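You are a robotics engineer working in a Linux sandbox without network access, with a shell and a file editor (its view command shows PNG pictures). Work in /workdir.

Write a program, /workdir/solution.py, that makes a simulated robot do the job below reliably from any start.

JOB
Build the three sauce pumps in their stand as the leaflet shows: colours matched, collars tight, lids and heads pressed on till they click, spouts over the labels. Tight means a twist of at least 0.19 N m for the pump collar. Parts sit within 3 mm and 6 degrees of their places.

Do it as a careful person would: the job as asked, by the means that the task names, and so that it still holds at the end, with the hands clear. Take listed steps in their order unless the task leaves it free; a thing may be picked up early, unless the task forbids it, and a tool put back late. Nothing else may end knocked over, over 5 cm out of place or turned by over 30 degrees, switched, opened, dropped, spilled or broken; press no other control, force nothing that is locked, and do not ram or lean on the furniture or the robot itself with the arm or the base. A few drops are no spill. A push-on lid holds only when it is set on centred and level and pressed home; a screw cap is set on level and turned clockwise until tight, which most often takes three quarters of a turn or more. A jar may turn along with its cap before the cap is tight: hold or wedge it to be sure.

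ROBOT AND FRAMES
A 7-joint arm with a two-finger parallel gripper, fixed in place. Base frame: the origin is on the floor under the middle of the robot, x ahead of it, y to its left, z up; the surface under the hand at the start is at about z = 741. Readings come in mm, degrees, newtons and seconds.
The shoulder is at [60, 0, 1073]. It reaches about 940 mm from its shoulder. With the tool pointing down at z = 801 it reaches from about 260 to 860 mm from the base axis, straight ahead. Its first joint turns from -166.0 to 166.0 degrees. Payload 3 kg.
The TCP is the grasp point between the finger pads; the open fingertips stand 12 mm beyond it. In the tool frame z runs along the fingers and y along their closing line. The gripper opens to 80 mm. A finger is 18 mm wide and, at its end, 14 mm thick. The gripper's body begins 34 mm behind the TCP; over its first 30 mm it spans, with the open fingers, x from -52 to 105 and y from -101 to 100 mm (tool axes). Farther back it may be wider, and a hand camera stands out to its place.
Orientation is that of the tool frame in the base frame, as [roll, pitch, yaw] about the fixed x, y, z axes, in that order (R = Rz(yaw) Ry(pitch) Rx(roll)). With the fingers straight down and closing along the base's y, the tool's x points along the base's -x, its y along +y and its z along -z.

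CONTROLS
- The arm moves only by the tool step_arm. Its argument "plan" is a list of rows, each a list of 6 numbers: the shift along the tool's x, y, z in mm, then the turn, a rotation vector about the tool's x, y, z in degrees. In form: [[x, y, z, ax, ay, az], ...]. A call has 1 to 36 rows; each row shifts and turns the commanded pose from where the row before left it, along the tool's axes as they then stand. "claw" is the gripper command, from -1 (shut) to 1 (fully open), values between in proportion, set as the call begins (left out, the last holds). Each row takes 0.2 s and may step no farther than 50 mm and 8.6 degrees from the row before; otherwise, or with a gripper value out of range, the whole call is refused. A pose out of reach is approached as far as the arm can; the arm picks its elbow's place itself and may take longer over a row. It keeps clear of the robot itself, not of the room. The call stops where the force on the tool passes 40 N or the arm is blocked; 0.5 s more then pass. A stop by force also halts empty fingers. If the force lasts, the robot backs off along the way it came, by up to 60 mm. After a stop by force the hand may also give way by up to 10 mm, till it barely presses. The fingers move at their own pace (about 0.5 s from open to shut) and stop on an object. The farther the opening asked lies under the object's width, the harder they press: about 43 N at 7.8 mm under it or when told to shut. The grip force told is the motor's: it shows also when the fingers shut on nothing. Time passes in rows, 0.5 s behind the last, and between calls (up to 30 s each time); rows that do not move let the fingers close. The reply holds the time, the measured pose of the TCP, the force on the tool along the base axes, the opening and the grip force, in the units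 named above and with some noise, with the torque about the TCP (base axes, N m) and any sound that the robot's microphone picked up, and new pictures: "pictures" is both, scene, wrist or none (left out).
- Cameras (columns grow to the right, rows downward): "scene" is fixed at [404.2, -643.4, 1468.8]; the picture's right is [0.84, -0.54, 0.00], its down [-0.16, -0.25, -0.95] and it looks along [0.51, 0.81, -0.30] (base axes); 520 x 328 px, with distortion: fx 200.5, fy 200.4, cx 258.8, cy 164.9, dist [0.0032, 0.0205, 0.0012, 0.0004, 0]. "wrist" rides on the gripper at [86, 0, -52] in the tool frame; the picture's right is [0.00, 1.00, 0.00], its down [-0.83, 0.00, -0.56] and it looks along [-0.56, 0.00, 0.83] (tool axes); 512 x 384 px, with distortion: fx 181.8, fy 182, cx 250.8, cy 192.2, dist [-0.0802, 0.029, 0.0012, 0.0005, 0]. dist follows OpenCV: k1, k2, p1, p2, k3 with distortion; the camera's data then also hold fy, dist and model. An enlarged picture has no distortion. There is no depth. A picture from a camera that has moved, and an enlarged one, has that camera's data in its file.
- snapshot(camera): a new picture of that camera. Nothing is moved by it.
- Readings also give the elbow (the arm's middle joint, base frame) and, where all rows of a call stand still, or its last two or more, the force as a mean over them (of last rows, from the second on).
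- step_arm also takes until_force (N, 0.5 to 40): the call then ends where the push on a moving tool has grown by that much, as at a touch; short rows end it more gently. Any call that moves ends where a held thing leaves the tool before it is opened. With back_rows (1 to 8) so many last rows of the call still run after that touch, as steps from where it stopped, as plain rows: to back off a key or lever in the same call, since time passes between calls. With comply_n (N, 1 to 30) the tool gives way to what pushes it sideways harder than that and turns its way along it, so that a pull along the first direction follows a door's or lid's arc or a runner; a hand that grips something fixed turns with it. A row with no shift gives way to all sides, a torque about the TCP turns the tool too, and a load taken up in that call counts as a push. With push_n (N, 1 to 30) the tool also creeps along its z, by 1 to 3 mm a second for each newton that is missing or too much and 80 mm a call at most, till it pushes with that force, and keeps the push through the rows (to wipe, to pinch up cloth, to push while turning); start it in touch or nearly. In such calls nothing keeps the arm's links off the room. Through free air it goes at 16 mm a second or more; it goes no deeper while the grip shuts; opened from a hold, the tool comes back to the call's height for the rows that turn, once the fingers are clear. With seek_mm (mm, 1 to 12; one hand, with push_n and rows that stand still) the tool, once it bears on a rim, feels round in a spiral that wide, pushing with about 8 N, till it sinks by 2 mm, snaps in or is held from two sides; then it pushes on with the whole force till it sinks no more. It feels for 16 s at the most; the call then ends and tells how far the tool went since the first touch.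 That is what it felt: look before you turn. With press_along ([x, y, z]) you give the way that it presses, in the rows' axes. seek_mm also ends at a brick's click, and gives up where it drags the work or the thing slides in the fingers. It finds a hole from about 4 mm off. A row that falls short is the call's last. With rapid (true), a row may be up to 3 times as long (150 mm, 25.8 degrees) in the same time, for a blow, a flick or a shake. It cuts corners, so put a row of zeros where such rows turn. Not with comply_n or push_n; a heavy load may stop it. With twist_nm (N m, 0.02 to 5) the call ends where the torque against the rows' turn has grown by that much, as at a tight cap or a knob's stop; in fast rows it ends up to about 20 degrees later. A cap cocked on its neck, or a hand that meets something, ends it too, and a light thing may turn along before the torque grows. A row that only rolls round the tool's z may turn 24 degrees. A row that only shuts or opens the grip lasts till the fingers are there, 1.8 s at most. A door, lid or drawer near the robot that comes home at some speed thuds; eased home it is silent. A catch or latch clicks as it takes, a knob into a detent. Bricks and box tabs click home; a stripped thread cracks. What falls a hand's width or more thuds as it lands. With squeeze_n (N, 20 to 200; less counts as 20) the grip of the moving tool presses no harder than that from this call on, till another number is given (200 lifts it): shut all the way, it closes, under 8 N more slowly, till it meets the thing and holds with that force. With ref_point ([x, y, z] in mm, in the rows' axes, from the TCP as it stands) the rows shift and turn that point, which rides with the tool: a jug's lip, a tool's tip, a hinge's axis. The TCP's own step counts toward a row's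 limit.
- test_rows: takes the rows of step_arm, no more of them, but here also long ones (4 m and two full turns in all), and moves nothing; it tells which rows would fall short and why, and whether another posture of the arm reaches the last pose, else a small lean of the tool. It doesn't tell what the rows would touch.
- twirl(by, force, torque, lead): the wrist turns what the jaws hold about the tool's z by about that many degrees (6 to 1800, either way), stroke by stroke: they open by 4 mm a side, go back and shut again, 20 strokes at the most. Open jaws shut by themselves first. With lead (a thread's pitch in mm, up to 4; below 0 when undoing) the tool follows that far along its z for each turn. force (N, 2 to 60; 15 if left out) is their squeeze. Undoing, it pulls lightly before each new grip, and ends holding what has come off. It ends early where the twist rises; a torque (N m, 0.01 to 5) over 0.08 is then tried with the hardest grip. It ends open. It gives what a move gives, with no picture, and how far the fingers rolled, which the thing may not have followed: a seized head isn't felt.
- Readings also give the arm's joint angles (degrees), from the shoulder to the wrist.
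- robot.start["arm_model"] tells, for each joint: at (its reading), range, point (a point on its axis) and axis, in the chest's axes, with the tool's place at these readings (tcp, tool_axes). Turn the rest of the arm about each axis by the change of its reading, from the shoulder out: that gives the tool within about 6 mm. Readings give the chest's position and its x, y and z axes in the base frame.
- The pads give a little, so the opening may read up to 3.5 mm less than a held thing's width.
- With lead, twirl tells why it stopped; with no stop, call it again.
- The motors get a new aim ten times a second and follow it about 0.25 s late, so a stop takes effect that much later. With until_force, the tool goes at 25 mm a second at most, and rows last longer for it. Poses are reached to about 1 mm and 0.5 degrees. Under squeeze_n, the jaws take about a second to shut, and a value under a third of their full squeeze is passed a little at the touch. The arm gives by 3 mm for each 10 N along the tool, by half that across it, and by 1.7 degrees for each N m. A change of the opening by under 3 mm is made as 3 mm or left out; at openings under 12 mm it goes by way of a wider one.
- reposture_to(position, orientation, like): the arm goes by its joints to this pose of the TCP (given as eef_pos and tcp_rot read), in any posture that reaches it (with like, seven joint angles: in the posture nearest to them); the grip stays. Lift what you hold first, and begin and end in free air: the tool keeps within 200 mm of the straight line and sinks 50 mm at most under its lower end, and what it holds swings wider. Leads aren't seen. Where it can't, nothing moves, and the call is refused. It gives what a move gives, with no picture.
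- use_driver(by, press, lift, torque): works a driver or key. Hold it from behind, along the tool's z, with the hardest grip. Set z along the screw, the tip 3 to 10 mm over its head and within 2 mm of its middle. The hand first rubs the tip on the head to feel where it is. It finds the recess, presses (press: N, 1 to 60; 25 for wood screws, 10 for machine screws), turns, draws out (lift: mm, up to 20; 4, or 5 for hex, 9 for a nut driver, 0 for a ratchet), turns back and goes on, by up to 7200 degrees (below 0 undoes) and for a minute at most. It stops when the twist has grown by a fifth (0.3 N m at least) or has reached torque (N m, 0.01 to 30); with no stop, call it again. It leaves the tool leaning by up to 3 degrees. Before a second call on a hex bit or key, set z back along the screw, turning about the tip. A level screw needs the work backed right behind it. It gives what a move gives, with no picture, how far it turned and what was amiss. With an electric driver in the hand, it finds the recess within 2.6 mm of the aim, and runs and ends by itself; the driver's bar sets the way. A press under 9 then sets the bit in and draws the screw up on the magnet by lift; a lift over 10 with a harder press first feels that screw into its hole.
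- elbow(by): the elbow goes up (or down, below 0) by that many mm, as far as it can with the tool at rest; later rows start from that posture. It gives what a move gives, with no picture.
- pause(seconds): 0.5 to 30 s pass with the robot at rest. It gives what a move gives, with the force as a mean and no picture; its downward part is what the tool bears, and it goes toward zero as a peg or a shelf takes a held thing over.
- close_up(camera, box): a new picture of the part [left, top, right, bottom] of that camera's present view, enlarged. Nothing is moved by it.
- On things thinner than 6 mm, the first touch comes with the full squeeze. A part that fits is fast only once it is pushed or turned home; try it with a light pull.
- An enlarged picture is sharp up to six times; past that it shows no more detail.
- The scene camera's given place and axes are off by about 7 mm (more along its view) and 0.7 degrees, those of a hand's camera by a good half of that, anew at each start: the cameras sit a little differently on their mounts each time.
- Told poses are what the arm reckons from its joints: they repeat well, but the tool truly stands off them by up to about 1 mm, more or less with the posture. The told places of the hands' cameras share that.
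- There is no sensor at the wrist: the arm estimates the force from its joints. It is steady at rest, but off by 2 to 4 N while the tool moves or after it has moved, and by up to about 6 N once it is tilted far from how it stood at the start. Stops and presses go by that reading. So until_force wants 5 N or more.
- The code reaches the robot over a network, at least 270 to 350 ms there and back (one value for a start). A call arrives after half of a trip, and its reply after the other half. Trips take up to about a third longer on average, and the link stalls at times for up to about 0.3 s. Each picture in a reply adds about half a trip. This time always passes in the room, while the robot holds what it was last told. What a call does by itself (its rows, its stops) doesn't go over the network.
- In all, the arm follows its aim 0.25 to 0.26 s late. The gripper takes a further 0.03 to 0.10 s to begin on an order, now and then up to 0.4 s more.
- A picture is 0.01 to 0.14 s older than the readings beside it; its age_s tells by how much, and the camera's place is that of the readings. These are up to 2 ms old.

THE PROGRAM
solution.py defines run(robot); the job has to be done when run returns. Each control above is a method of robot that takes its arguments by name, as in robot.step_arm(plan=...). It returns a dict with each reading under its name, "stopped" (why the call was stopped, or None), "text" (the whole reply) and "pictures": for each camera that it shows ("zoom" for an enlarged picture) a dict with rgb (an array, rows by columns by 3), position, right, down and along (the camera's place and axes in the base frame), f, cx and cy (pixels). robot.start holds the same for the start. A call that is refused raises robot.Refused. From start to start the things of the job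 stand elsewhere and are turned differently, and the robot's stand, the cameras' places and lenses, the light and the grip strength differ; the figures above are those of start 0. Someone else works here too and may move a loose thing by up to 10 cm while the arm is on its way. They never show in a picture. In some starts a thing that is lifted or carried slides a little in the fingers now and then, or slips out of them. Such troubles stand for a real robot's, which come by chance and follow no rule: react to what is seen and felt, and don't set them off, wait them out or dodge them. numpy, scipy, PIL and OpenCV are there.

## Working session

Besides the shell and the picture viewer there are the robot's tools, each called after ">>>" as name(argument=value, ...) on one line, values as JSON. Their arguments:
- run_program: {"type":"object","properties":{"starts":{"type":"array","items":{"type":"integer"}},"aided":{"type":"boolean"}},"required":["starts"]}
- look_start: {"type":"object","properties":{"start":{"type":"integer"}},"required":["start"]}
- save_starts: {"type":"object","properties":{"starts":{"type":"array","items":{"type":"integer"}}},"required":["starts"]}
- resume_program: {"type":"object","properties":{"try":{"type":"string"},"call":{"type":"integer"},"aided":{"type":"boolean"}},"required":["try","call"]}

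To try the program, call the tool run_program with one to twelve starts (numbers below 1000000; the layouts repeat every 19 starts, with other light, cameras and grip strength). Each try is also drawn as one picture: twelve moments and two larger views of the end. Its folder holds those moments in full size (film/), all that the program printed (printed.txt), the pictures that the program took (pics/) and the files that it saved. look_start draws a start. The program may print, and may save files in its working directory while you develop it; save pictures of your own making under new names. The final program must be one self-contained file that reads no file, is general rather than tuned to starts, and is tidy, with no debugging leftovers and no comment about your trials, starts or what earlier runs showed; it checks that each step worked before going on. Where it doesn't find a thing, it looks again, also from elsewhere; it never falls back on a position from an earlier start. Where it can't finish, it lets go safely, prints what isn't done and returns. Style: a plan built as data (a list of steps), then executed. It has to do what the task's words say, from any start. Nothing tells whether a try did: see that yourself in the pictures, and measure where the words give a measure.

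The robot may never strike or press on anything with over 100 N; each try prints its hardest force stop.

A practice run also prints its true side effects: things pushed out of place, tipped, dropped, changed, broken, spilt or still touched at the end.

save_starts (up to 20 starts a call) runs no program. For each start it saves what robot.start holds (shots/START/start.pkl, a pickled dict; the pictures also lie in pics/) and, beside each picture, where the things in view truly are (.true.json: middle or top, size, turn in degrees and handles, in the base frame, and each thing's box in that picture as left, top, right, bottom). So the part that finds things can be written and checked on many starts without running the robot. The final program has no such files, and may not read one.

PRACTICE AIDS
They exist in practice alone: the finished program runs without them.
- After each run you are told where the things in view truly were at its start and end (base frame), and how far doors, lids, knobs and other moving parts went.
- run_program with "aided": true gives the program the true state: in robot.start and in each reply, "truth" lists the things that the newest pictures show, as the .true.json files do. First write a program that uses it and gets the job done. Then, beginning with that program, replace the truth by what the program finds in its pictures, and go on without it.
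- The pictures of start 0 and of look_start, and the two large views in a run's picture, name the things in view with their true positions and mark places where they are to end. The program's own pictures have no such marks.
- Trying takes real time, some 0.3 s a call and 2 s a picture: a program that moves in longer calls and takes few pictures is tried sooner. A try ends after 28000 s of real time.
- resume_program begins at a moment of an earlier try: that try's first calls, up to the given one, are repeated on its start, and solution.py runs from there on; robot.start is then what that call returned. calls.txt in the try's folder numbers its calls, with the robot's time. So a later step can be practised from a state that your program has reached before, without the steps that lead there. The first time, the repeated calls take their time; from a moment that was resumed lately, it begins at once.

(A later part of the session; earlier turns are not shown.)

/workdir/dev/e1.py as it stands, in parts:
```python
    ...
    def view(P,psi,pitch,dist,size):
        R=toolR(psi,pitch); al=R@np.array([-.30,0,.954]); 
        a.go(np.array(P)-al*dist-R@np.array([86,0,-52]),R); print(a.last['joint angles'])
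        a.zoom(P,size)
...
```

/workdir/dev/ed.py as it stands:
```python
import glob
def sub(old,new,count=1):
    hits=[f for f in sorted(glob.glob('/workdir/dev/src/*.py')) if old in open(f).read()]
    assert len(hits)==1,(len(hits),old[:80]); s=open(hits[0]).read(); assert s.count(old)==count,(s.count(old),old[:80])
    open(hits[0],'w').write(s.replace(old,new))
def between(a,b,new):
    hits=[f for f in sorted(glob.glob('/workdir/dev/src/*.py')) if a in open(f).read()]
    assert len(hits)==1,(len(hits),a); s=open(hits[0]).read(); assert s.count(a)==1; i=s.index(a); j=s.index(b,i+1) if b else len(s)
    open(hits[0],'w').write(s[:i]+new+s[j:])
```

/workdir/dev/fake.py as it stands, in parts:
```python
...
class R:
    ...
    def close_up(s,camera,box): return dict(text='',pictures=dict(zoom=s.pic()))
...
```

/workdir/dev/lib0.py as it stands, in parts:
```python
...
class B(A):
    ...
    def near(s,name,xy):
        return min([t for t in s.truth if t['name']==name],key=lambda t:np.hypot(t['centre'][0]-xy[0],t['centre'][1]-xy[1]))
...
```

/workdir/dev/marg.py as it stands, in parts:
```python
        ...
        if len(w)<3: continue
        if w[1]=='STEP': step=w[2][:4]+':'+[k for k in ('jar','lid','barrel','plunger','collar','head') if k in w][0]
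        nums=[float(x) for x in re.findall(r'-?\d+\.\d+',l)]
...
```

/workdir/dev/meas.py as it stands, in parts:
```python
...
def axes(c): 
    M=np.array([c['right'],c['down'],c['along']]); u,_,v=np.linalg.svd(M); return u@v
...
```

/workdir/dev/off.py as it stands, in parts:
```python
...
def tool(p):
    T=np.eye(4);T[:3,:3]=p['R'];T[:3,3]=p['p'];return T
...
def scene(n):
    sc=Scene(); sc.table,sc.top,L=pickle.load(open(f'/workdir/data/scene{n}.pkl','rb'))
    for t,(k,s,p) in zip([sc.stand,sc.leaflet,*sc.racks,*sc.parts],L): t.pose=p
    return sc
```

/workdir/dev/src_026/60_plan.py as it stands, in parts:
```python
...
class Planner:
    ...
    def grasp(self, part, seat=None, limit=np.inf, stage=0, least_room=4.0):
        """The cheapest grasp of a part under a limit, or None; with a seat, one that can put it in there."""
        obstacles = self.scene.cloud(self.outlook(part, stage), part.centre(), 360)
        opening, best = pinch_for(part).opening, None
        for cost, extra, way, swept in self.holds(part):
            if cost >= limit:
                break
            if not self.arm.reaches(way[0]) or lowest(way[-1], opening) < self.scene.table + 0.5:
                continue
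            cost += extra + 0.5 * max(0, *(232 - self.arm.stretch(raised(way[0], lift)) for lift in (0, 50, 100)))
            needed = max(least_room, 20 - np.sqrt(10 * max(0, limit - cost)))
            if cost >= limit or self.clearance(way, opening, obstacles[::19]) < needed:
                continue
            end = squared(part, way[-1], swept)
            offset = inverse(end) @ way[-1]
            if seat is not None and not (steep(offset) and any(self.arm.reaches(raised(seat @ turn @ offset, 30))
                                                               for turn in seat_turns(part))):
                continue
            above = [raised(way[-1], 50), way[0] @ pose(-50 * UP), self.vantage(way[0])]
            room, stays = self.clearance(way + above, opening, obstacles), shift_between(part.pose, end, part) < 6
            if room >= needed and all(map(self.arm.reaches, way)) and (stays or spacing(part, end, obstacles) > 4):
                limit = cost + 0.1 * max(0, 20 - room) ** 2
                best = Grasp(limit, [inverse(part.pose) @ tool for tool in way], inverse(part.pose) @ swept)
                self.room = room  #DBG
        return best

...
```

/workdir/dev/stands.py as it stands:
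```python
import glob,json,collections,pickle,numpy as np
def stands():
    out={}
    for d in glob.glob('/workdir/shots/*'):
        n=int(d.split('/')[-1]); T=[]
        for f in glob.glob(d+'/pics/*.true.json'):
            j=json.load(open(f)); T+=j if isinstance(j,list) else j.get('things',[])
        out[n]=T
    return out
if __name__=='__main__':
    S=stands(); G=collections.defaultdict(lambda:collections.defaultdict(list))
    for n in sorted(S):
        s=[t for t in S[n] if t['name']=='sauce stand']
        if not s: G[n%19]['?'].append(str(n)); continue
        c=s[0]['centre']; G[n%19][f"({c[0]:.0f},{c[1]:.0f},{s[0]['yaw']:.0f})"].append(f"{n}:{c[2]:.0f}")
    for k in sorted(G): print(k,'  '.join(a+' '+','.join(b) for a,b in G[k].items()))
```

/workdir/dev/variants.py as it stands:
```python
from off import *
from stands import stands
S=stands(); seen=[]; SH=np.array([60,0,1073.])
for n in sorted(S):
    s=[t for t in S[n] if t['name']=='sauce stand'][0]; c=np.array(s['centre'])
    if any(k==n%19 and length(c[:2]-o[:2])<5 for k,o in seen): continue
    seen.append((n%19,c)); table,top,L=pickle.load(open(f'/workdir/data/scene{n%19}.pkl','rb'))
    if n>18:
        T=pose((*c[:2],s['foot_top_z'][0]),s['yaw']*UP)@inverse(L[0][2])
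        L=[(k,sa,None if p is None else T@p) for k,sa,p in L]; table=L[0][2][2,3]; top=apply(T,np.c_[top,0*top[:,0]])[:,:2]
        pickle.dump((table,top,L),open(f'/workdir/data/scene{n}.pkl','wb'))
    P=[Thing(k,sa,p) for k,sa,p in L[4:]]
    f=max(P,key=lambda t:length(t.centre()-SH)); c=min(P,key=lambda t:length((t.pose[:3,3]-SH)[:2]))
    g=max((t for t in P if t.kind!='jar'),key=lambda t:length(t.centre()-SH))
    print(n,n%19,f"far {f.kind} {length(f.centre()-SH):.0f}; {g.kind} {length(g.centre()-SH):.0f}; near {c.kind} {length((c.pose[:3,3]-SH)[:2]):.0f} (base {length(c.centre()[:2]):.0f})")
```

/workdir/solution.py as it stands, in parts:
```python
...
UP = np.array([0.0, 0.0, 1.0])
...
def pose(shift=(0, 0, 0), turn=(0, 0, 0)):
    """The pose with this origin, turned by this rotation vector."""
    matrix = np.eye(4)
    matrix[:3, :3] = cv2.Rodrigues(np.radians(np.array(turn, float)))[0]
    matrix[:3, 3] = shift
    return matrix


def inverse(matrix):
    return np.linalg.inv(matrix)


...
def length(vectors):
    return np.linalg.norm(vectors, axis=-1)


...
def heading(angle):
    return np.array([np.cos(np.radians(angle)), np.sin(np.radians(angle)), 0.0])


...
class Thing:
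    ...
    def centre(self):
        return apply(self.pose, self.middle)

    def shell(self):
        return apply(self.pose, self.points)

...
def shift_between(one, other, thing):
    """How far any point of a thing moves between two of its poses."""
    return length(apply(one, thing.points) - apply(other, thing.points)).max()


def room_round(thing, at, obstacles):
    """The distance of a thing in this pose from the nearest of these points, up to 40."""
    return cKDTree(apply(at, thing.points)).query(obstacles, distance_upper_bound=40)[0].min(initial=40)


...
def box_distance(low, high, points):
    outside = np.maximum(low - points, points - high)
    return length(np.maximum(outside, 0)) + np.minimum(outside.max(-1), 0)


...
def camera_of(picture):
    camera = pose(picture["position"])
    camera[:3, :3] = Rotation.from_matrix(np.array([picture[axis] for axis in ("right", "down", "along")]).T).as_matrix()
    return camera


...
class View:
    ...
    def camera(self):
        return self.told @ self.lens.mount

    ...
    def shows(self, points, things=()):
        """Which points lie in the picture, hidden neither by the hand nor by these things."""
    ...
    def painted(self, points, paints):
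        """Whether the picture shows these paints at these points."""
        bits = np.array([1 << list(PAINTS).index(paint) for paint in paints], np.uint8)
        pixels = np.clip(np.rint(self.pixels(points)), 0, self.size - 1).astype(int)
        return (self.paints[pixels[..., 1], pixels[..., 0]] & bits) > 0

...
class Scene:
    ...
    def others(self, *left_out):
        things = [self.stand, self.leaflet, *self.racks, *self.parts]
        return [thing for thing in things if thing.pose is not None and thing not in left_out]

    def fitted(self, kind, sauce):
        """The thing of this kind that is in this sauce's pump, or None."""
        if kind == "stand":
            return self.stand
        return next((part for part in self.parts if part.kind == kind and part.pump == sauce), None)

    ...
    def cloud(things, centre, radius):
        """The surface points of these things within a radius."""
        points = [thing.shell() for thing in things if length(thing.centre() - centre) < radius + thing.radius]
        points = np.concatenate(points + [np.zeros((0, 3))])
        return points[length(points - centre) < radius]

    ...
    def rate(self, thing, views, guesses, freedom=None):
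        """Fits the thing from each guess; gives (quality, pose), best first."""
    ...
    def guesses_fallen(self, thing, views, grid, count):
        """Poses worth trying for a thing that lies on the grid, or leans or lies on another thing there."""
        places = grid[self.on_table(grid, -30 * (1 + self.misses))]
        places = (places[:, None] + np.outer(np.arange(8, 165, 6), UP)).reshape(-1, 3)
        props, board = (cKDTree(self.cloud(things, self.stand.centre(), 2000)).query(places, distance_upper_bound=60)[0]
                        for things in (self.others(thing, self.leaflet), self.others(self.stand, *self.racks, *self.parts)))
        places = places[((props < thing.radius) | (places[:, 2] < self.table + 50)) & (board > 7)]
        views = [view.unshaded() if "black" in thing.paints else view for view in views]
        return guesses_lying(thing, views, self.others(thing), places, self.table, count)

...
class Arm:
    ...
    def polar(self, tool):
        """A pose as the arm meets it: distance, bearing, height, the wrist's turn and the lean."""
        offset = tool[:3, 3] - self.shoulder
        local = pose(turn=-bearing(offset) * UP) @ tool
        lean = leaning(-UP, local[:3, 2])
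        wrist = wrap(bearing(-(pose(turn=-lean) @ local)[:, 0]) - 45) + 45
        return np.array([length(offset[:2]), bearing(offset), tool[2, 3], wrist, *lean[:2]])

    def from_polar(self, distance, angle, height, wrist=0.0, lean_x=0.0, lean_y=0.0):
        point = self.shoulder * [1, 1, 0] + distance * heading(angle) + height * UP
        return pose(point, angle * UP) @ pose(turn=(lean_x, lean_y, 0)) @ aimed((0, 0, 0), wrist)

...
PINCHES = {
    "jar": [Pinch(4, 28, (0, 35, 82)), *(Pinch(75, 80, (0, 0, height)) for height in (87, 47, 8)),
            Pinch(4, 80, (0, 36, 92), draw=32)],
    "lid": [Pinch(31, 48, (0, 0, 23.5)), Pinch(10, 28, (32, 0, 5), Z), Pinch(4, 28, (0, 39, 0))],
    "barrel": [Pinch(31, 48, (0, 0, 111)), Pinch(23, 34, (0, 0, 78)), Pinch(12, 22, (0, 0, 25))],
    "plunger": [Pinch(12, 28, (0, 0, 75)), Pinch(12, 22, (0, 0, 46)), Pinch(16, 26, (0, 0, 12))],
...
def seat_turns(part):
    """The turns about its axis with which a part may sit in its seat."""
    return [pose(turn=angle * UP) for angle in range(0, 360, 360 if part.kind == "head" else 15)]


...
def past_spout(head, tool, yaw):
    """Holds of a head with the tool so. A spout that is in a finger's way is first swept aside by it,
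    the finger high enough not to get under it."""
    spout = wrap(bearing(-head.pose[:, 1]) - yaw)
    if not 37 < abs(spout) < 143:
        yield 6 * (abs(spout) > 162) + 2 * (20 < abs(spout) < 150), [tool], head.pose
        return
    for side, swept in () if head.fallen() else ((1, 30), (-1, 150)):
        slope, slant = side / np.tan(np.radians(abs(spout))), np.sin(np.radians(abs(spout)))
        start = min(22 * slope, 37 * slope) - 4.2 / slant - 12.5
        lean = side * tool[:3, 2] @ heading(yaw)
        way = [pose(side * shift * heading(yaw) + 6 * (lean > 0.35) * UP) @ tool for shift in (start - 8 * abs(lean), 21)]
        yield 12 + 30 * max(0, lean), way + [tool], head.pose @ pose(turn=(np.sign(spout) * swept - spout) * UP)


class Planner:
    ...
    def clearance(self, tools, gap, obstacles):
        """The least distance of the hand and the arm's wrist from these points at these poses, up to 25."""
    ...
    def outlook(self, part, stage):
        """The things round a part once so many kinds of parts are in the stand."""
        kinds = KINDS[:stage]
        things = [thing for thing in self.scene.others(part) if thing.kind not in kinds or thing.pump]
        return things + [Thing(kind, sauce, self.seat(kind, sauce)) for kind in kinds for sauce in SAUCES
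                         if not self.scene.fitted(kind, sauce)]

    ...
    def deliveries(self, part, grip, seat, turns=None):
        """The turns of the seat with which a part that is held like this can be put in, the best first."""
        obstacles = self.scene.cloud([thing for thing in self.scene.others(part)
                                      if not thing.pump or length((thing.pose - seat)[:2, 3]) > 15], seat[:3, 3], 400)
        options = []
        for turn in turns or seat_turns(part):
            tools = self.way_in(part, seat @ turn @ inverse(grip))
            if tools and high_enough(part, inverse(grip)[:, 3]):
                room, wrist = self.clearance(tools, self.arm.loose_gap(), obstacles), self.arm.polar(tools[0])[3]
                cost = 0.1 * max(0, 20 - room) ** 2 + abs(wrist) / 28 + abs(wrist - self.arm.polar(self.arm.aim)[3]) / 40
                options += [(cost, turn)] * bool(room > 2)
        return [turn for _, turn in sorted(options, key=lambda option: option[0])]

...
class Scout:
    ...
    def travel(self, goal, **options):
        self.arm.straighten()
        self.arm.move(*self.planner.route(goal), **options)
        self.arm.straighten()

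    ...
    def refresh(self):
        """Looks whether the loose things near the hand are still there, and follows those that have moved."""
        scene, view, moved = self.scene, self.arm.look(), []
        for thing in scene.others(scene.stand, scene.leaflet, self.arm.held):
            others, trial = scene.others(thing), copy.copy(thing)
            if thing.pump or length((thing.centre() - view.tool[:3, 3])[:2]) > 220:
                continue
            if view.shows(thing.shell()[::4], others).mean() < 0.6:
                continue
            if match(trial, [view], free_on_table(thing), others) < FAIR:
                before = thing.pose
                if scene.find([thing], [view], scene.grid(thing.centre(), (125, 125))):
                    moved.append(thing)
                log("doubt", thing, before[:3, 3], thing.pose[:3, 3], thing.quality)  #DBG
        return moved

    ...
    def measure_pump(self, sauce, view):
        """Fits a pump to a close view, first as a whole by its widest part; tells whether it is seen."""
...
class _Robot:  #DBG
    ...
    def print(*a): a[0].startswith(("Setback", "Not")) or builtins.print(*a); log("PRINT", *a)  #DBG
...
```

>>> save_starts(starts=[1000,1001,1002,1003,1004,1005,1006,1007,1008,1009,1010,1011,1012,1013,1014,1015,1016,1017,1018,1019])

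```text
shots/1000: start.pkl, pics/000_scene.true.json, pics/000_wrist.true.json
shots/1001: start.pkl, pics/000_scene.true.json, pics/000_wrist.true.json
shots/1002: start.pkl, pics/000_scene.true.json, pics/000_wrist.true.json
shots/1003: start.pkl, pics/000_scene.true.json, pics/000_wrist.true.json
shots/1004: start.pkl, pics/000_scene.true.json, pics/000_wrist.true.json
shots/1005: start.pkl, pics/000_scene.true.json, pics/000_wrist.true.json
shots/1006: start.pkl, pics/000_scene.true.json, pics/000_wrist.true.json
shots/1007: start.pkl, pics/000_scene.true.json, pics/000_wrist.true.json
shots/1008: start.pkl, pics/000_scene.true.json, pics/000_wrist.true.json
shots/1009: start.pkl, pics/000_scene.true.json, pics/000_wrist.true.json
shots/1010: start.pkl, pics/000_scene.true.json, pics/000_wrist.true.json
shots/1011: start.pkl, pics/000_scene.true.json, pics/000_wrist.true.json
shots/1012: start.pkl, pics/000_scene.true.json, pics/000_wrist.true.json
shots/1013: start.pkl, pics/000_scene.true.json, pics/000_wrist.true.json
shots/1014: start.pkl, pics/000_scene.true.json, pics/000_wrist.true.json
shots/1015: start.pkl, pics/000_scene.true.json, pics/000_wrist.true.json
shots/1016: start.pkl, pics/000_scene.true.json, pics/000_wrist.true.json
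shots/1017: start.pkl, pics/000_scene.true.json, pics/000_wrist.true.json
shots/1018: start.pkl, pics/000_scene.true.json, pics/000_wrist.true.json
shots/1019: start.pkl, pics/000_scene.true.json, pics/000_wrist.true.json
```

```bash
cd /workdir/dev; sed -i "s/('jar','lid','barrel','plunger','collar','head') if k in w\]\[0\]/('jar','lid','barrel','plunger','collar','head','stand') if k in w][0]/" marg.py; python marg.py 039 | tail -40 | cut -c1-150; python stands.py | cut -c1-260
```

```text
cal                    n=  4 med=0.96  0.95@121:39 0.96@401:52 0.96@403:45 0.97@402:39
conf draw:lid          n=  2 med=0.94  0.69@402:105 0.94@121:46
conf draw:stand        n=  9 med=0.87  0.74@402:58 0.75@402:44 0.83@402:81 0.86@402:63
conf inst:barrel       n= 24 med=0.94  0.86@121:219 0.90@121:221 0.92@402:245 0.92@402:247
conf inst:collar       n= 24 med=0.90  0.85@121:374 0.85@401:449 0.85@402:381 0.85@403:448
conf inst:head         n= 26 med=0.94  0.61@402:709 0.69@402:689 0.73@402:707 0.79@402:687
conf inst:jar          n= 27 med=0.80  0.07@402:147 0.66@402:156 0.67@403:97 0.69@402:174
conf inst:lid          n= 24 med=0.90  0.80@401:155 0.82@401:157 0.84@121:129 0.84@403:153
conf inst:plunger      n= 24 med=0.96  0.94@402:344 0.95@121:255 0.95@121:273 0.95@401:247
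conf set_:head         n=  6 med=0.94  0.60@402:666 0.61@402:647 0.92@402:650 0.94@402:627
grip draw:stand        n=  6 med=0.95  0.86@402:68 0.91@402:71 0.92@402:86 0.95@402:49
grip inst:barrel       n= 25 med=0.96  0.90@401:202 0.91@401:184 0.93@401:182 0.94@121:172
grip inst:collar       n= 24 med=0.94  0.88@401:374 0.88@403:372 0.89@402:556 0.89@403:455
grip inst:head         n= 30 med=0.92  0.82@121:548 0.85@121:589 0.88@402:718 0.89@403:563
grip inst:jar          n= 26 med=0.95  0.93@121:66 0.93@401:72 0.93@402:139 0.93@402:181
grip inst:lid          n= 24 med=0.96  0.91@401:164 0.92@121:138 0.93@401:127 0.93@402:199
grip inst:plunger      n= 24 med=0.92  0.88@402:335 0.90@401:274 0.90@402:353 0.90@402:372
grip set_:head         n=  4 med=0.93  0.92@402:638 0.92@402:642 0.93@402:657 0.93@402:660
pump aim_:head         n= 12 med=0.93  0.85@402:728 0.86@401:603 0.86@402:731 0.88@402:734
pump inst:barrel       n= 13 med=0.90  0.87@402:272 0.88@401:182 0.88@403:201 0.89@121:174
pump inst:collar       n= 12 med=0.87  0.80@401:376 0.81@402:475 0.83@121:383 0.83@401:292
pump inst:head         n= 18 med=0.89  0.70@402:698 0.76@402:696 0.80@402:720 0.82@402:718
pump inst:jar          n= 12 med=0.96  0.87@121:102 0.89@121:84 0.91@401:109 0.92@121:66
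pump inst:lid          n= 12 med=0.89  0.85@402:199 0.86@403:124 0.87@403:160 0.88@403:142
pump inst:plunger      n= 12 med=0.88  0.81@402:353 0.82@401:256 0.82@403:273 0.85@401:238
pump tigh:collar       n= 48 med=0.94  0.80@121:392 0.82@401:385 0.82@402:484 0.83@121:405
seat inst:barrel       n= 12 med=1.00  0.97@121:216 0.97@402:293 0.99@401:208 0.99@403:207
seat inst:jar          n= 12 med=0.87  0.82@401:97 0.84@402:129 0.85@121:90 0.85@401:78
seat inst:plunger      n= 12 med=0.99  0.97@401:280 0.97@402:360 0.97@402:378 0.98@121:252
spout                  n= 12 med=0.94  0.90@401:604 0.91@121:601 0.91@402:729 0.92@401:607
spouterr               n= 12 med=-0.48  -1.25@403:598 -0.91@121:598 -0.89@402:729 -0.87@121:601
survey b               n= 12 med=0.89  0.79@402:39 0.79@403:58 0.82@403:58 0.86@402:39
survey c               n= 12 med=0.93  0.87@402:39 0.88@121:43 0.88@403:58 0.90@402:39
survey h               n= 12 med=0.81  0.68@121:43 0.72@121:43 0.76@402:39 0.80@403:58
survey j               n= 12 med=0.82  0.57@403:58 0.70@401:60 0.76@402:39 0.78@401:60
survey l               n= 12 med=0.85  0.70@402:39 0.72@121:43 0.74@403:58 0.77@402:39
survey p               n= 12 med=0.82  0.51@403:58 0.54@121:43 0.54@401:60 0.64@401:60
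survey r               n=  8 med=0.96  0.90@402:39 0.91@403:58 0.95@401:60 0.96@121:43
twist                  n= 12 med=0.35  0.28@121:367 0.29@402:459 0.30@401:442 0.30@403:440
0 (507,514,-50) 0:764,19:766,209:760,228:765,247:766,266:758,285:763,1007:754
1 (541,507,-63) 1:759,210:754,229:765,248:756,267:761,286:772,1008:767,2015:773
2 (503,525,-53) 2:761,287:756,1009:770  (504,525,-53) 211:765,230:760,249:757,268:768
3 (659,140,80) 3:768,212:768,231:763,307:765,1029:761  (584,621,125) 250:773,288:771  (443,631,125) 269:756,1010:754
4 (340,483,-44) 4:768,213:764,232:758,251:759,270:760,289:764  (482,414,-44) 1011:754
5 (514,469,-52) 5:764,100:757,214:760,271:759,290:764,1012:754  (696,-32,-97) 233:771,252:771
6 (384,508,-48) 6:773,25:771,291:761,1013:755  (383,508,-48) 44:762,215:762,234:766,253:760,272:772
7 (506,376,-45) 7:762,235:759,254:762,292:755,1014:759  (576,378,-45) 121:771,216:771,273:770
8 (395,496,-39) 8:772,217:759,236:770,274:759,1015:764  (466,503,-39) 255:756  (396,495,-39) 293:769  (473,432,-39) 3010:763
9 (546,441,-51) 9:763,218:760,237:770,256:758,275:761,294:760,1016:765,900001:760
10 (583,286,-88) 10:772,29:764,48:760,67:766,86:768,105:772,124:756,143:764,200:769,219:758,238:754,257:762,276:754,295:756,1017:763,900002:767
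11 (486,496,-41) 11:770,201:760,220:757,239:759,258:757,277:770,296:771,999:769,1018:762,900003:765
12 (517,463,-36) 12:773,202:763,221:756,240:767,259:772,278:764,297:755,1000:770,1019:755,900004:758
13 (516,563,125) 13:757,203:761,222:761,241:769,260:767,279:757,1001:763,20001:760,123456:762,900005:772
14 (493,441,-42) 14:755,223:761,242:755,261:755,1002:754,900006:760  (602,110,-87) 204:769,280:770
15 (532,488,-48) 15:764,34:763,53:762,72:768,91:772,110:755,205:758,224:771,243:764,262:771,281:765,1003:773,2010:765,900007:764
16 (479,500,-50) 16:756,206:771,225:771,244:757,263:771,282:762,1004:766,10010:768,900008:767
17 (203,593,-40) 17:761,226:762,245:762,264:765,283:765,777:757,900009:769  (356,464,-40) 131:755,207:773,1005:773
18 (672,104,-80) 18:761,208:772,227:762,246:762,265:761,284:764,512:754,1006:758,5015:770,654321:761,900010:764
```

>>> save_starts(starts=[1100,1101,1102,1103,1104,1105,1106,1107,1108,1109,1110,1111,1112,1113,1114,1115,1116,1117,1118,1119])

```text
shots/1100: start.pkl, pics/000_scene.true.json, pics/000_wrist.true.json
shots/1101: start.pkl, pics/000_scene.true.json, pics/000_wrist.true.json
shots/1102: start.pkl, pics/000_scene.true.json, pics/000_wrist.true.json
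shots/1103: start.pkl, pics/000_scene.true.json, pics/000_wrist.true.json
shots/1104: start.pkl, pics/000_scene.true.json, pics/000_wrist.true.json
shots/1105: start.pkl, pics/000_scene.true.json, pics/000_wrist.true.json
shots/1106: start.pkl, pics/000_scene.true.json, pics/000_wrist.true.json
shots/1107: start.pkl, pics/000_scene.true.json, pics/000_wrist.true.json
shots/1108: start.pkl, pics/000_scene.true.json, pics/000_wrist.true.json
shots/1109: start.pkl, pics/000_scene.true.json, pics/000_wrist.true.json
shots/1110: start.pkl, pics/000_scene.true.json, pics/000_wrist.true.json
shots/1111: start.pkl, pics/000_scene.true.json, pics/000_wrist.true.json
shots/1112: start.pkl, pics/000_scene.true.json, pics/000_wrist.true.json
shots/1113: start.pkl, pics/000_scene.true.json, pics/000_wrist.true.json
shots/1114: start.pkl, pics/000_scene.true.json, pics/000_wrist.true.json
shots/1115: start.pkl, pics/000_scene.true.json, pics/000_wrist.true.json
shots/1116: start.pkl, pics/000_scene.true.json, pics/000_wrist.true.json
shots/1117: start.pkl, pics/000_scene.true.json, pics/000_wrist.true.json
shots/1118: start.pkl, pics/000_scene.true.json, pics/000_wrist.true.json
shots/1119: start.pkl, pics/000_scene.true.json, pics/000_wrist.true.json
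```

>>> save_starts(starts=[1120,1121,1122,1123,1124,1125,1126,1127,1128,1129,1130,1131,1132,1133,1134,1135,1136,1137,1138,1139])

```text
shots/1120: start.pkl, pics/000_scene.true.json, pics/000_wrist.true.json
shots/1121: start.pkl, pics/000_scene.true.json, pics/000_wrist.true.json
shots/1122: start.pkl, pics/000_scene.true.json, pics/000_wrist.true.json
shots/1123: start.pkl, pics/000_scene.true.json, pics/000_wrist.true.json
shots/1124: start.pkl, pics/000_scene.true.json, pics/000_wrist.true.json
shots/1125: start.pkl, pics/000_scene.true.json, pics/000_wrist.true.json
shots/1126: start.pkl, pics/000_scene.true.json, pics/000_wrist.true.json
shots/1127: start.pkl, pics/000_scene.true.json, pics/000_wrist.true.json
shots/1128: start.pkl, pics/000_scene.true.json, pics/000_wrist.true.json
shots/1129: start.pkl, pics/000_scene.true.json, pics/000_wrist.true.json
shots/1130: start.pkl, pics/000_scene.true.json, pics/000_wrist.true.json
shots/1131: start.pkl, pics/000_scene.true.json, pics/000_wrist.true.json
shots/1132: start.pkl, pics/000_scene.true.json, pics/000_wrist.true.json
shots/1133: start.pkl, pics/000_scene.true.json, pics/000_wrist.true.json
shots/1134: start.pkl, pics/000_scene.true.json, pics/000_wrist.true.json
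shots/1135: start.pkl, pics/000_scene.true.json, pics/000_wrist.true.json
shots/1136: start.pkl, pics/000_scene.true.json, pics/000_wrist.true.json
shots/1137: start.pkl, pics/000_scene.true.json, pics/000_wrist.true.json
shots/1138: start.pkl, pics/000_scene.true.json, pics/000_wrist.true.json
shots/1139: start.pkl, pics/000_scene.true.json, pics/000_wrist.true.json
```

>>> save_starts(starts=[1140,1141,1142,1143,1144,1145,1146,1147,1148,1149,1150,1151,1152,1153,1154,1155,1156,1157,1158,1159])

```text
shots/1140: start.pkl, pics/000_scene.true.json, pics/000_wrist.true.json
shots/1141: start.pkl, pics/000_scene.true.json, pics/000_wrist.true.json
shots/1142: start.pkl, pics/000_scene.true.json, pics/000_wrist.true.json
shots/1143: start.pkl, pics/000_scene.true.json, pics/000_wrist.true.json
shots/1144: start.pkl, pics/000_scene.true.json, pics/000_wrist.true.json
shots/1145: start.pkl, pics/000_scene.true.json, pics/000_wrist.true.json
shots/1146: start.pkl, pics/000_scene.true.json, pics/000_wrist.true.json
shots/1147: start.pkl, pics/000_scene.true.json, pics/000_wrist.true.json
shots/1148: start.pkl, pics/000_scene.true.json, pics/000_wrist.true.json
shots/1149: start.pkl, pics/000_scene.true.json, pics/000_wrist.true.json
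shots/1150: start.pkl, pics/000_scene.true.json, pics/000_wrist.true.json
shots/1151: start.pkl, pics/000_scene.true.json, pics/000_wrist.true.json
shots/1152: start.pkl, pics/000_scene.true.json, pics/000_wrist.true.json
shots/1153: start.pkl, pics/000_scene.true.json, pics/000_wrist.true.json
shots/1154: start.pkl, pics/000_scene.true.json, pics/000_wrist.true.json
shots/1155: start.pkl, pics/000_scene.true.json, pics/000_wrist.true.json
shots/1156: start.pkl, pics/000_scene.true.json, pics/000_wrist.true.json
shots/1157: start.pkl, pics/000_scene.true.json, pics/000_wrist.true.json
shots/1158: start.pkl, pics/000_scene.true.json, pics/000_wrist.true.json
shots/1159: start.pkl, pics/000_scene.true.json, pics/000_wrist.true.json
```

>>> save_starts(starts=[1160,1161,1162,1163,1164,1165,1166,1167,1168,1169,1170,1171,1172,1173,1174,1175,1176,1177,1178,1179])

```text
shots/1160: start.pkl, pics/000_scene.true.json, pics/000_wrist.true.json
shots/1161: start.pkl, pics/000_scene.true.json, pics/000_wrist.true.json
shots/1162: start.pkl, pics/000_scene.true.json, pics/000_wrist.true.json
shots/1163: start.pkl, pics/000_scene.true.json, pics/000_wrist.true.json
shots/1164: start.pkl, pics/000_scene.true.json, pics/000_wrist.true.json
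shots/1165: start.pkl, pics/000_scene.true.json, pics/000_wrist.true.json
shots/1166: start.pkl, pics/000_scene.true.json, pics/000_wrist.true.json
shots/1167: start.pkl, pics/000_scene.true.json, pics/000_wrist.true.json
shots/1168: start.pkl, pics/000_scene.true.json, pics/000_wrist.true.json
shots/1169: start.pkl, pics/000_scene.true.json, pics/000_wrist.true.json
shots/1170: start.pkl, pics/000_scene.true.json, pics/000_wrist.true.json
shots/1171: start.pkl, pics/000_scene.true.json, pics/000_wrist.true.json
shots/1172: start.pkl, pics/000_scene.true.json, pics/000_wrist.true.json
shots/1173: start.pkl, pics/000_scene.true.json, pics/000_wrist.true.json
shots/1174: start.pkl, pics/000_scene.true.json, pics/000_wrist.true.json
shots/1175: start.pkl, pics/000_scene.true.json, pics/000_wrist.true.json
shots/1176: start.pkl, pics/000_scene.true.json, pics/000_wrist.true.json
shots/1177: start.pkl, pics/000_scene.true.json, pics/000_wrist.true.json
shots/1178: start.pkl, pics/000_scene.true.json, pics/000_wrist.true.json
shots/1179: start.pkl, pics/000_scene.true.json, pics/000_wrist.true.json
```

>>> save_starts(starts=[1180,1181,1182,1183,1184,1185,1186,1187,1188,1189,1190,1191,1192,1193,1194,1195,1196,1197,1198,1199])

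```text
shots/1180: start.pkl, pics/000_scene.true.json, pics/000_wrist.true.json
shots/1181: start.pkl, pics/000_scene.true.json, pics/000_wrist.true.json
shots/1182: start.pkl, pics/000_scene.true.json, pics/000_wrist.true.json
shots/1183: start.pkl, pics/000_scene.true.json, pics/000_wrist.true.json
shots/1184: start.pkl, pics/000_scene.true.json, pics/000_wrist.true.json
shots/1185: start.pkl, pics/000_scene.true.json, pics/000_wrist.true.json
shots/1186: start.pkl, pics/000_scene.true.json, pics/000_wrist.true.json
shots/1187: start.pkl, pics/000_scene.true.json, pics/000_wrist.true.json
shots/1188: start.pkl, pics/000_scene.true.json, pics/000_wrist.true.json
shots/1189: start.pkl, pics/000_scene.true.json, pics/000_wrist.true.json
shots/1190: start.pkl, pics/000_scene.true.json, pics/000_wrist.true.json
shots/1191: start.pkl, pics/000_scene.true.json, pics/000_wrist.true.json
shots/1192: start.pkl, pics/000_scene.true.json, pics/000_wrist.true.json
shots/1193: start.pkl, pics/000_scene.true.json, pics/000_wrist.true.json
shots/1194: start.pkl, pics/000_scene.true.json, pics/000_wrist.true.json
shots/1195: start.pkl, pics/000_scene.true.json, pics/000_wrist.true.json
shots/1196: start.pkl, pics/000_scene.true.json, pics/000_wrist.true.json
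shots/1197: start.pkl, pics/000_scene.true.json, pics/000_wrist.true.json
shots/1198: start.pkl, pics/000_scene.true.json, pics/000_wrist.true.json
shots/1199: start.pkl, pics/000_scene.true.json, pics/000_wrist.true.json
```

>>> save_starts(starts=[1200,1201,1202,1203,1204,1205,1206,1207,1208,1209,1210,1211,1212,1213,1214,1215,1216,1217,1218,1219])

```text
shots/1200: start.pkl, pics/000_scene.true.json, pics/000_wrist.true.json
shots/1201: start.pkl, pics/000_scene.true.json, pics/000_wrist.true.json
shots/1202: start.pkl, pics/000_scene.true.json, pics/000_wrist.true.json
shots/1203: start.pkl, pics/000_scene.true.json, pics/000_wrist.true.json
shots/1204: start.pkl, pics/000_scene.true.json, pics/000_wrist.true.json
shots/1205: start.pkl, pics/000_scene.true.json, pics/000_wrist.true.json
shots/1206: start.pkl, pics/000_scene.true.json, pics/000_wrist.true.json
shots/1207: start.pkl, pics/000_scene.true.json, pics/000_wrist.true.json
shots/1208: start.pkl, pics/000_scene.true.json, pics/000_wrist.true.json
shots/1209: start.pkl, pics/000_scene.true.json, pics/000_wrist.true.json
shots/1210: start.pkl, pics/000_scene.true.json, pics/000_wrist.true.json
shots/1211: start.pkl, pics/000_scene.true.json, pics/000_wrist.true.json
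shots/1212: start.pkl, pics/000_scene.true.json, pics/000_wrist.true.json
shots/1213: start.pkl, pics/000_scene.true.json, pics/000_wrist.true.json
shots/1214: start.pkl, pics/000_scene.true.json, pics/000_wrist.true.json
shots/1215: start.pkl, pics/000_scene.true.json, pics/000_wrist.true.json
shots/1216: start.pkl, pics/000_scene.true.json, pics/000_wrist.true.json
shots/1217: start.pkl, pics/000_scene.true.json, pics/000_wrist.true.json
shots/1218: start.pkl, pics/000_scene.true.json, pics/000_wrist.true.json
shots/1219: start.pkl, pics/000_scene.true.json, pics/000_wrist.true.json
```

```bash
cd /workdir/dev; python variants.py | awk '$1>18'
```

```text
121 7 far lid 938; lid 938; near barrel 360 (base 407)
131 17 far lid 831; lid 831; near head 275 (base 326)
204 14 far barrel 826; barrel 826; near head 350 (base 416)
233 5 far jar 868; collar 858; near barrel 388 (base 448)
250 3 far jar 968; lid 956; near head 497 (base 540)
255 8 far barrel 899; barrel 899; near head 403 (base 440)
269 3 far jar 973; lid 847; near head 403 (base 433)
1011 4 far jar 862; lid 822; near barrel 383 (base 401)
1148 8 far lid 854; lid 854; near head 346 (base 391)
```

```bash
cd /workdir/dev; cat mk.sh; sh mk.sh final; awk 'length>120 {print FNR": "length}' ../solution.py | tr '\n' ' '; python - <<'E'
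import ast,re,collections
src=open('/workdir/solution.py').read(); t=ast.parse(src)
words=collections.Counter(re.findall(r'[A-Za-z_]\w*',src))
for n in ast.walk(t):
    if isinstance(n,(ast.FunctionDef,ast.ClassDef)) and words[n.name]<2: print('unused',n.name)
    if isinstance(n,ast.FunctionDef):
        st={x.id for x in ast.walk(n) if isinstance(x,ast.Name) and isinstance(x.ctx,ast.Store)}|{a.arg for a in n.args.args}
        ld={x.id for x in ast.walk(n) if isinstance(x,ast.Name) and isinstance(x.ctx,ast.Load)}
        if st-ld-{'_','self'}: print(n.name,st-ld-{'_','self'})
import builtins
al={x.id for x in ast.walk(t) if isinstance(x,ast.Name) and isinstance(x.ctx,ast.Store)}|{x.name for x in ast.walk(t) if isinstance(x,(ast.FunctionDef,ast.ClassDef))}|{x.arg for x in ast.walk(t) if isinstance(x,ast.arg)}|set(dir(builtins))
print({x.id for x in ast.walk(t) if isinstance(x,ast.Name)}-al)
for n in t.body:
    if isinstance(n,ast.Assign):
        for x in ast.walk(n.targets[0]):
            if isinstance(x,ast.Name) and words[x.id]<2: print('unused',x.id)
E
(for n in 1011 1148; do echo $n; done; seq 6 18) | xargs -P2 -I{} sh -c 'echo {} $(python fake.py {} | tail -2) $(grep -c UNREACH /tmp/fk{}/log.txt)'
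```

```text
cd /workdir; cat dev/src/*.py > solution.py
if [ "$1" = final ]; then cat dev/src/[1-8]*.py | grep -v '#DBG' > solution.py; fi
python3 -m pyflakes solution.py 2>/dev/null; python3 -c "import solution"; rm -rf __pycache__; wc -l solution.py
2094 solution.py
326: 121 610: 122 621: 122 638: 123 809: 126 827: 124 840: 122 1191: 122 1217: 121 1271: 121 1295: 121 1312: 122 1325: 130 1449: 121 1586: 121 1614: 126 1977: 128 edges {'eye'}
unused __str__
refresh {'before'}
{'Rotation', 'copy', 'suppress', 'itertools', 'setback', 'deque', 'namedtuple', 'cKDTree', 'cv2', 'np'}
1011 The three pumps are built. 1708 429 0
1148 The three pumps are built. 1748 433 0
6 The three pumps are built. 1614 429 0
7 The three pumps are built. 1711 432 0
8 The three pumps are built. 1675 432 0
9 The three pumps are built. 1789 428 0
10 The three pumps are built. 1680 428 0
11 The three pumps are built. 1685 432 0
12 The three pumps are built. 1678 428 0
13 The three pumps are built. 1674 432 0
15 The three pumps are built. 1817 447 0
14 The three pumps are built. 1673 432 0
16 The three pumps are built. 1719 428 0
17 The three pumps are built. 1629 428 0
18 The three pumps are built. 1712 436 0
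```

```bash
cd /workdir; awk 'length>120 {print FNR": "$0}' solution.py
```

```text
326:     camera[:3, :3] = Rotation.from_matrix(np.array([picture[axis] for axis in ("right", "down", "along")]).T).as_matrix()
610:     places = places[sum(view.shows(places) * (view.painted(places[:, None], paints).any(1) - 0.4) for view in bare) > 0.7]
621:             scores = np.array([likeness(thing, views, turn, near, 32) for turn in turns]) - (gaps < -5) - 0.1 * (gaps > 5)
638:     return min(1.0, *(max((np.sum(own) + 0.4) / (len(own) + 2) for own in seen) / usual if max(map(len, seen)) > 2 else 0.6
809:         if gap < -5 or any(other.kind == thing.kind and length(other.centre() - centre) < 15 for other in self.others(thing)):
827:                         for things in (self.others(thing, self.leaflet), self.others(self.stand, *self.racks, *self.parts)))
840:                 rated[str(thing)] = self.rate(thing, views, self.guesses(thing, views, grid, rims.get(thing.kind), count))
1191:         way = [pose(side * shift * heading(yaw) + 6 * (lean > 0.35) * UP) @ tool for shift in (start - 8 * abs(lean), 21)]
1217:             room = min(wrist.min(initial=room), box_distance(boxes[:, 0], boxes[:, 1], local[:, None]).min(initial=room))
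1271:         pinches = [pinch for pinch in PINCHES[part.kind] if not direct or pinch.round and high_enough(part, pinch.point)]
1295:         obstacles, back, best = self.scene.cloud(self.outlook(part, stage), part.centre(), 360), inverse(part.pose), None
1312:             room, stays = self.clearance(close + above, pinch.opening, obstacles), shift_between(part.pose, end, part) < 6
1325:         near = sorted(near, key=lambda other: room_round(part, part.pose, other.shell()) + length(other.centre() - part.centre()))
1449:                 cost = 0.1 * max(0, 20 - room) ** 2 + abs(wrist) / 28 + abs(wrist - self.arm.polar(self.arm.aim)[3]) / 40
1586:         """Takes a close look at a loose part and tells whether it is about where it was taken to be; else it is lost."""
1614:         self.travel(self.arm.from_polar(np.clip(distance, 400, 690) + farther, angle + aside, self.scene.table + 230), claw=1)
1977:         if not self.scout.measure_pump(sauce, arm.close_up(np.vstack([part.shell(), self.scene.fitted("lid", sauce).shell()]))):
```

```bash
cd /workdir/dev; cat > p.py <<'E'
from ed import *
sub('''    camera = pose(picture["position"])
    camera[:3, :3] = Rotation.from_matrix(np.array([picture[axis] for axis in ("right", "down", "along")]).T).as_matrix()
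''','''    camera, axes = pose(picture["position"]), np.array([picture[axis] for axis in ("right", "down", "along")])
    camera[:3, :3] = Rotation.from_matrix(axes.T).as_matrix()
''')
sub('''    places = places[sum(view.shows(places) * (view.painted(places[:, None], paints).any(1) - 0.4) for view in bare) > 0.7]
    patch, guesses = (paints, 0.7 * halves.min(), radius + 5), []
''','''    votes = sum(view.shows(places) * (view.painted(places[:, None], paints).any(1) - 0.4) for view in bare)
    places, patch, guesses = places[votes > 0.7], (paints, 0.7 * halves.min(), radius + 5), []
''')
sub('''for turn in turns]) - (gaps < -5) - 0.1 * (gaps > 5)
''','''for turn in turns])
            scores -= (gaps < -5) + 0.1 * (gaps > 5)
''')
sub('''    return min(1.0, *(max((np.sum(own) + 0.4) / (len(own) + 2) for own in seen) / usual if max(map(len, seen)) > 2 else 0.6
                      for seen in hits.values()))
''','''    shares = [max((np.sum(own) + 0.4) / (len(own) + 2) for own in seen) / usual if max(map(len, seen)) > 2 else 0.6
              for seen in hits.values()]
    return min(1.0, *shares)
''')
sub('''        if gap < -5 or any(other.kind == thing.kind and length(other.centre() - centre) < 15 for other in self.others(thing)):
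''','''        taken = any(other.kind == thing.kind and length(other.centre() - centre) < 15 for other in self.others(thing))
        if gap < -5 or taken:
''')
sub('''        props, board = (cKDTree(self.cloud(things, self.stand.centre(), 2000)).query(places, distance_upper_bound=60)[0]
                        for things in (self.others(thing, self.leaflet), self.others(self.stand, *self.racks, *self.parts)))
''','''        groups = self.others(thing, self.leaflet), self.others(self.stand, *self.racks, *self.parts)
        props, board = (cKDTree(self.cloud(things, self.stand.centre(), 2000)).query(places, distance_upper_bound=60)[0]
                        for things in groups)
''')
sub('''                rated[str(thing)] = self.rate(thing, views, self.guesses(thing, views, grid, rims.get(thing.kind), count))
''','''                guesses = self.guesses(thing, views, grid, rims.get(thing.kind), count)
                rated[str(thing)] = self.rate(thing, views, guesses)
''')
sub('''        start = min(22 * slope, 37 * slope) - 4.2 / slant - 12.5
        lean = side * tool[:3, 2] @ heading(yaw)
        way = [pose(side * shift * heading(yaw) + 6 * (lean > 0.35) * UP) @ tool for shift in (start - 8 * abs(lean), 21)]
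''','''        lean = side * tool[:3, 2] @ heading(yaw)
        start = min(22 * slope, 37 * slope) - 4.2 / slant - 12.5 - 8 * abs(lean)
        way = [pose(side * shift * heading(yaw) + 6 * (lean > 0.35) * UP) @ tool for shift in (start, 21)]
''')
sub('''            room = min(wrist.min(initial=room), box_distance(boxes[:, 0], boxes[:, 1], local[:, None]).min(initial=room))
''','''            hand = box_distance(boxes[:, 0], boxes[:, 1], local[:, None])
            room = min(wrist.min(initial=room), hand.min(initial=room))
''')
sub('''[pinch for pinch in PINCHES[part.kind] if not direct''','''[pinch for pinch in PINCHES[part.kind]
                   if not direct''')
sub('''        obstacles, back, best = self.scene.cloud(self.outlook(part, stage), part.centre(), 360), inverse(part.pose), None
''','''        obstacles = self.scene.cloud(self.outlook(part, stage), part.centre(), 360)
        back, best = inverse(part.pose), None
''')
sub('''            room, stays = self.clearance(close + above, pinch.opening, obstacles), shift_between(part.pose, end, part) < 6
''','''            room = self.clearance(close + above, pinch.opening, obstacles)
            stays = shift_between(part.pose, end, part) < 6
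''')
sub('''        near = sorted(near, key=lambda other: room_round(part, part.pose, other.shell()) + length(other.centre() - part.centre()))
''','''        near.sort(key=lambda other: room_round(part, part.pose, other.shell()) + length(other.centre() - part.centre()))
''')
sub('''        options = []
        for turn in turns or seat_turns(part):''','''        options, present = [], self.arm.polar(self.arm.aim)[3]
        for turn in turns or seat_turns(part):''')
sub('''abs(wrist - self.arm.polar(self.arm.aim)[3]) / 40''','''abs(wrist - present) / 40''')
sub('''tells whether it is about where it was taken to be; else it is lost."""''','''tells whether it is still about there; else it is lost."""''')
sub('''        self.travel(self.arm.from_polar(np.clip(distance, 400, 690) + farther, angle + aside, self.scene.table + 230), claw=1)
''','''        distance = np.clip(distance, 400, 690) + farther
        self.travel(self.arm.from_polar(distance, angle + aside, self.scene.table + 230), claw=1)
''')
sub('''        if not self.scout.measure_pump(sauce, arm.close_up(np.vstack([part.shell(), self.scene.fitted("lid", sauce).shell()]))):
''','''        view = arm.close_up(np.vstack([part.shell(), self.scene.fitted("lid", sauce).shell()]))
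        if not self.scout.measure_pump(sauce, view):
''')
sub('''                before = thing.pose
''','''                before = thing.pose  #DBG
''')
E
python p.py; sh mk.sh final; awk 'length>120 {print FNR": "$0}' ../solution.py; python fake.py 5 | tail -2; sh mk.sh
```

```text
2104 solution.py
The three pumps are built.
1836 446
2210 solution.py
```

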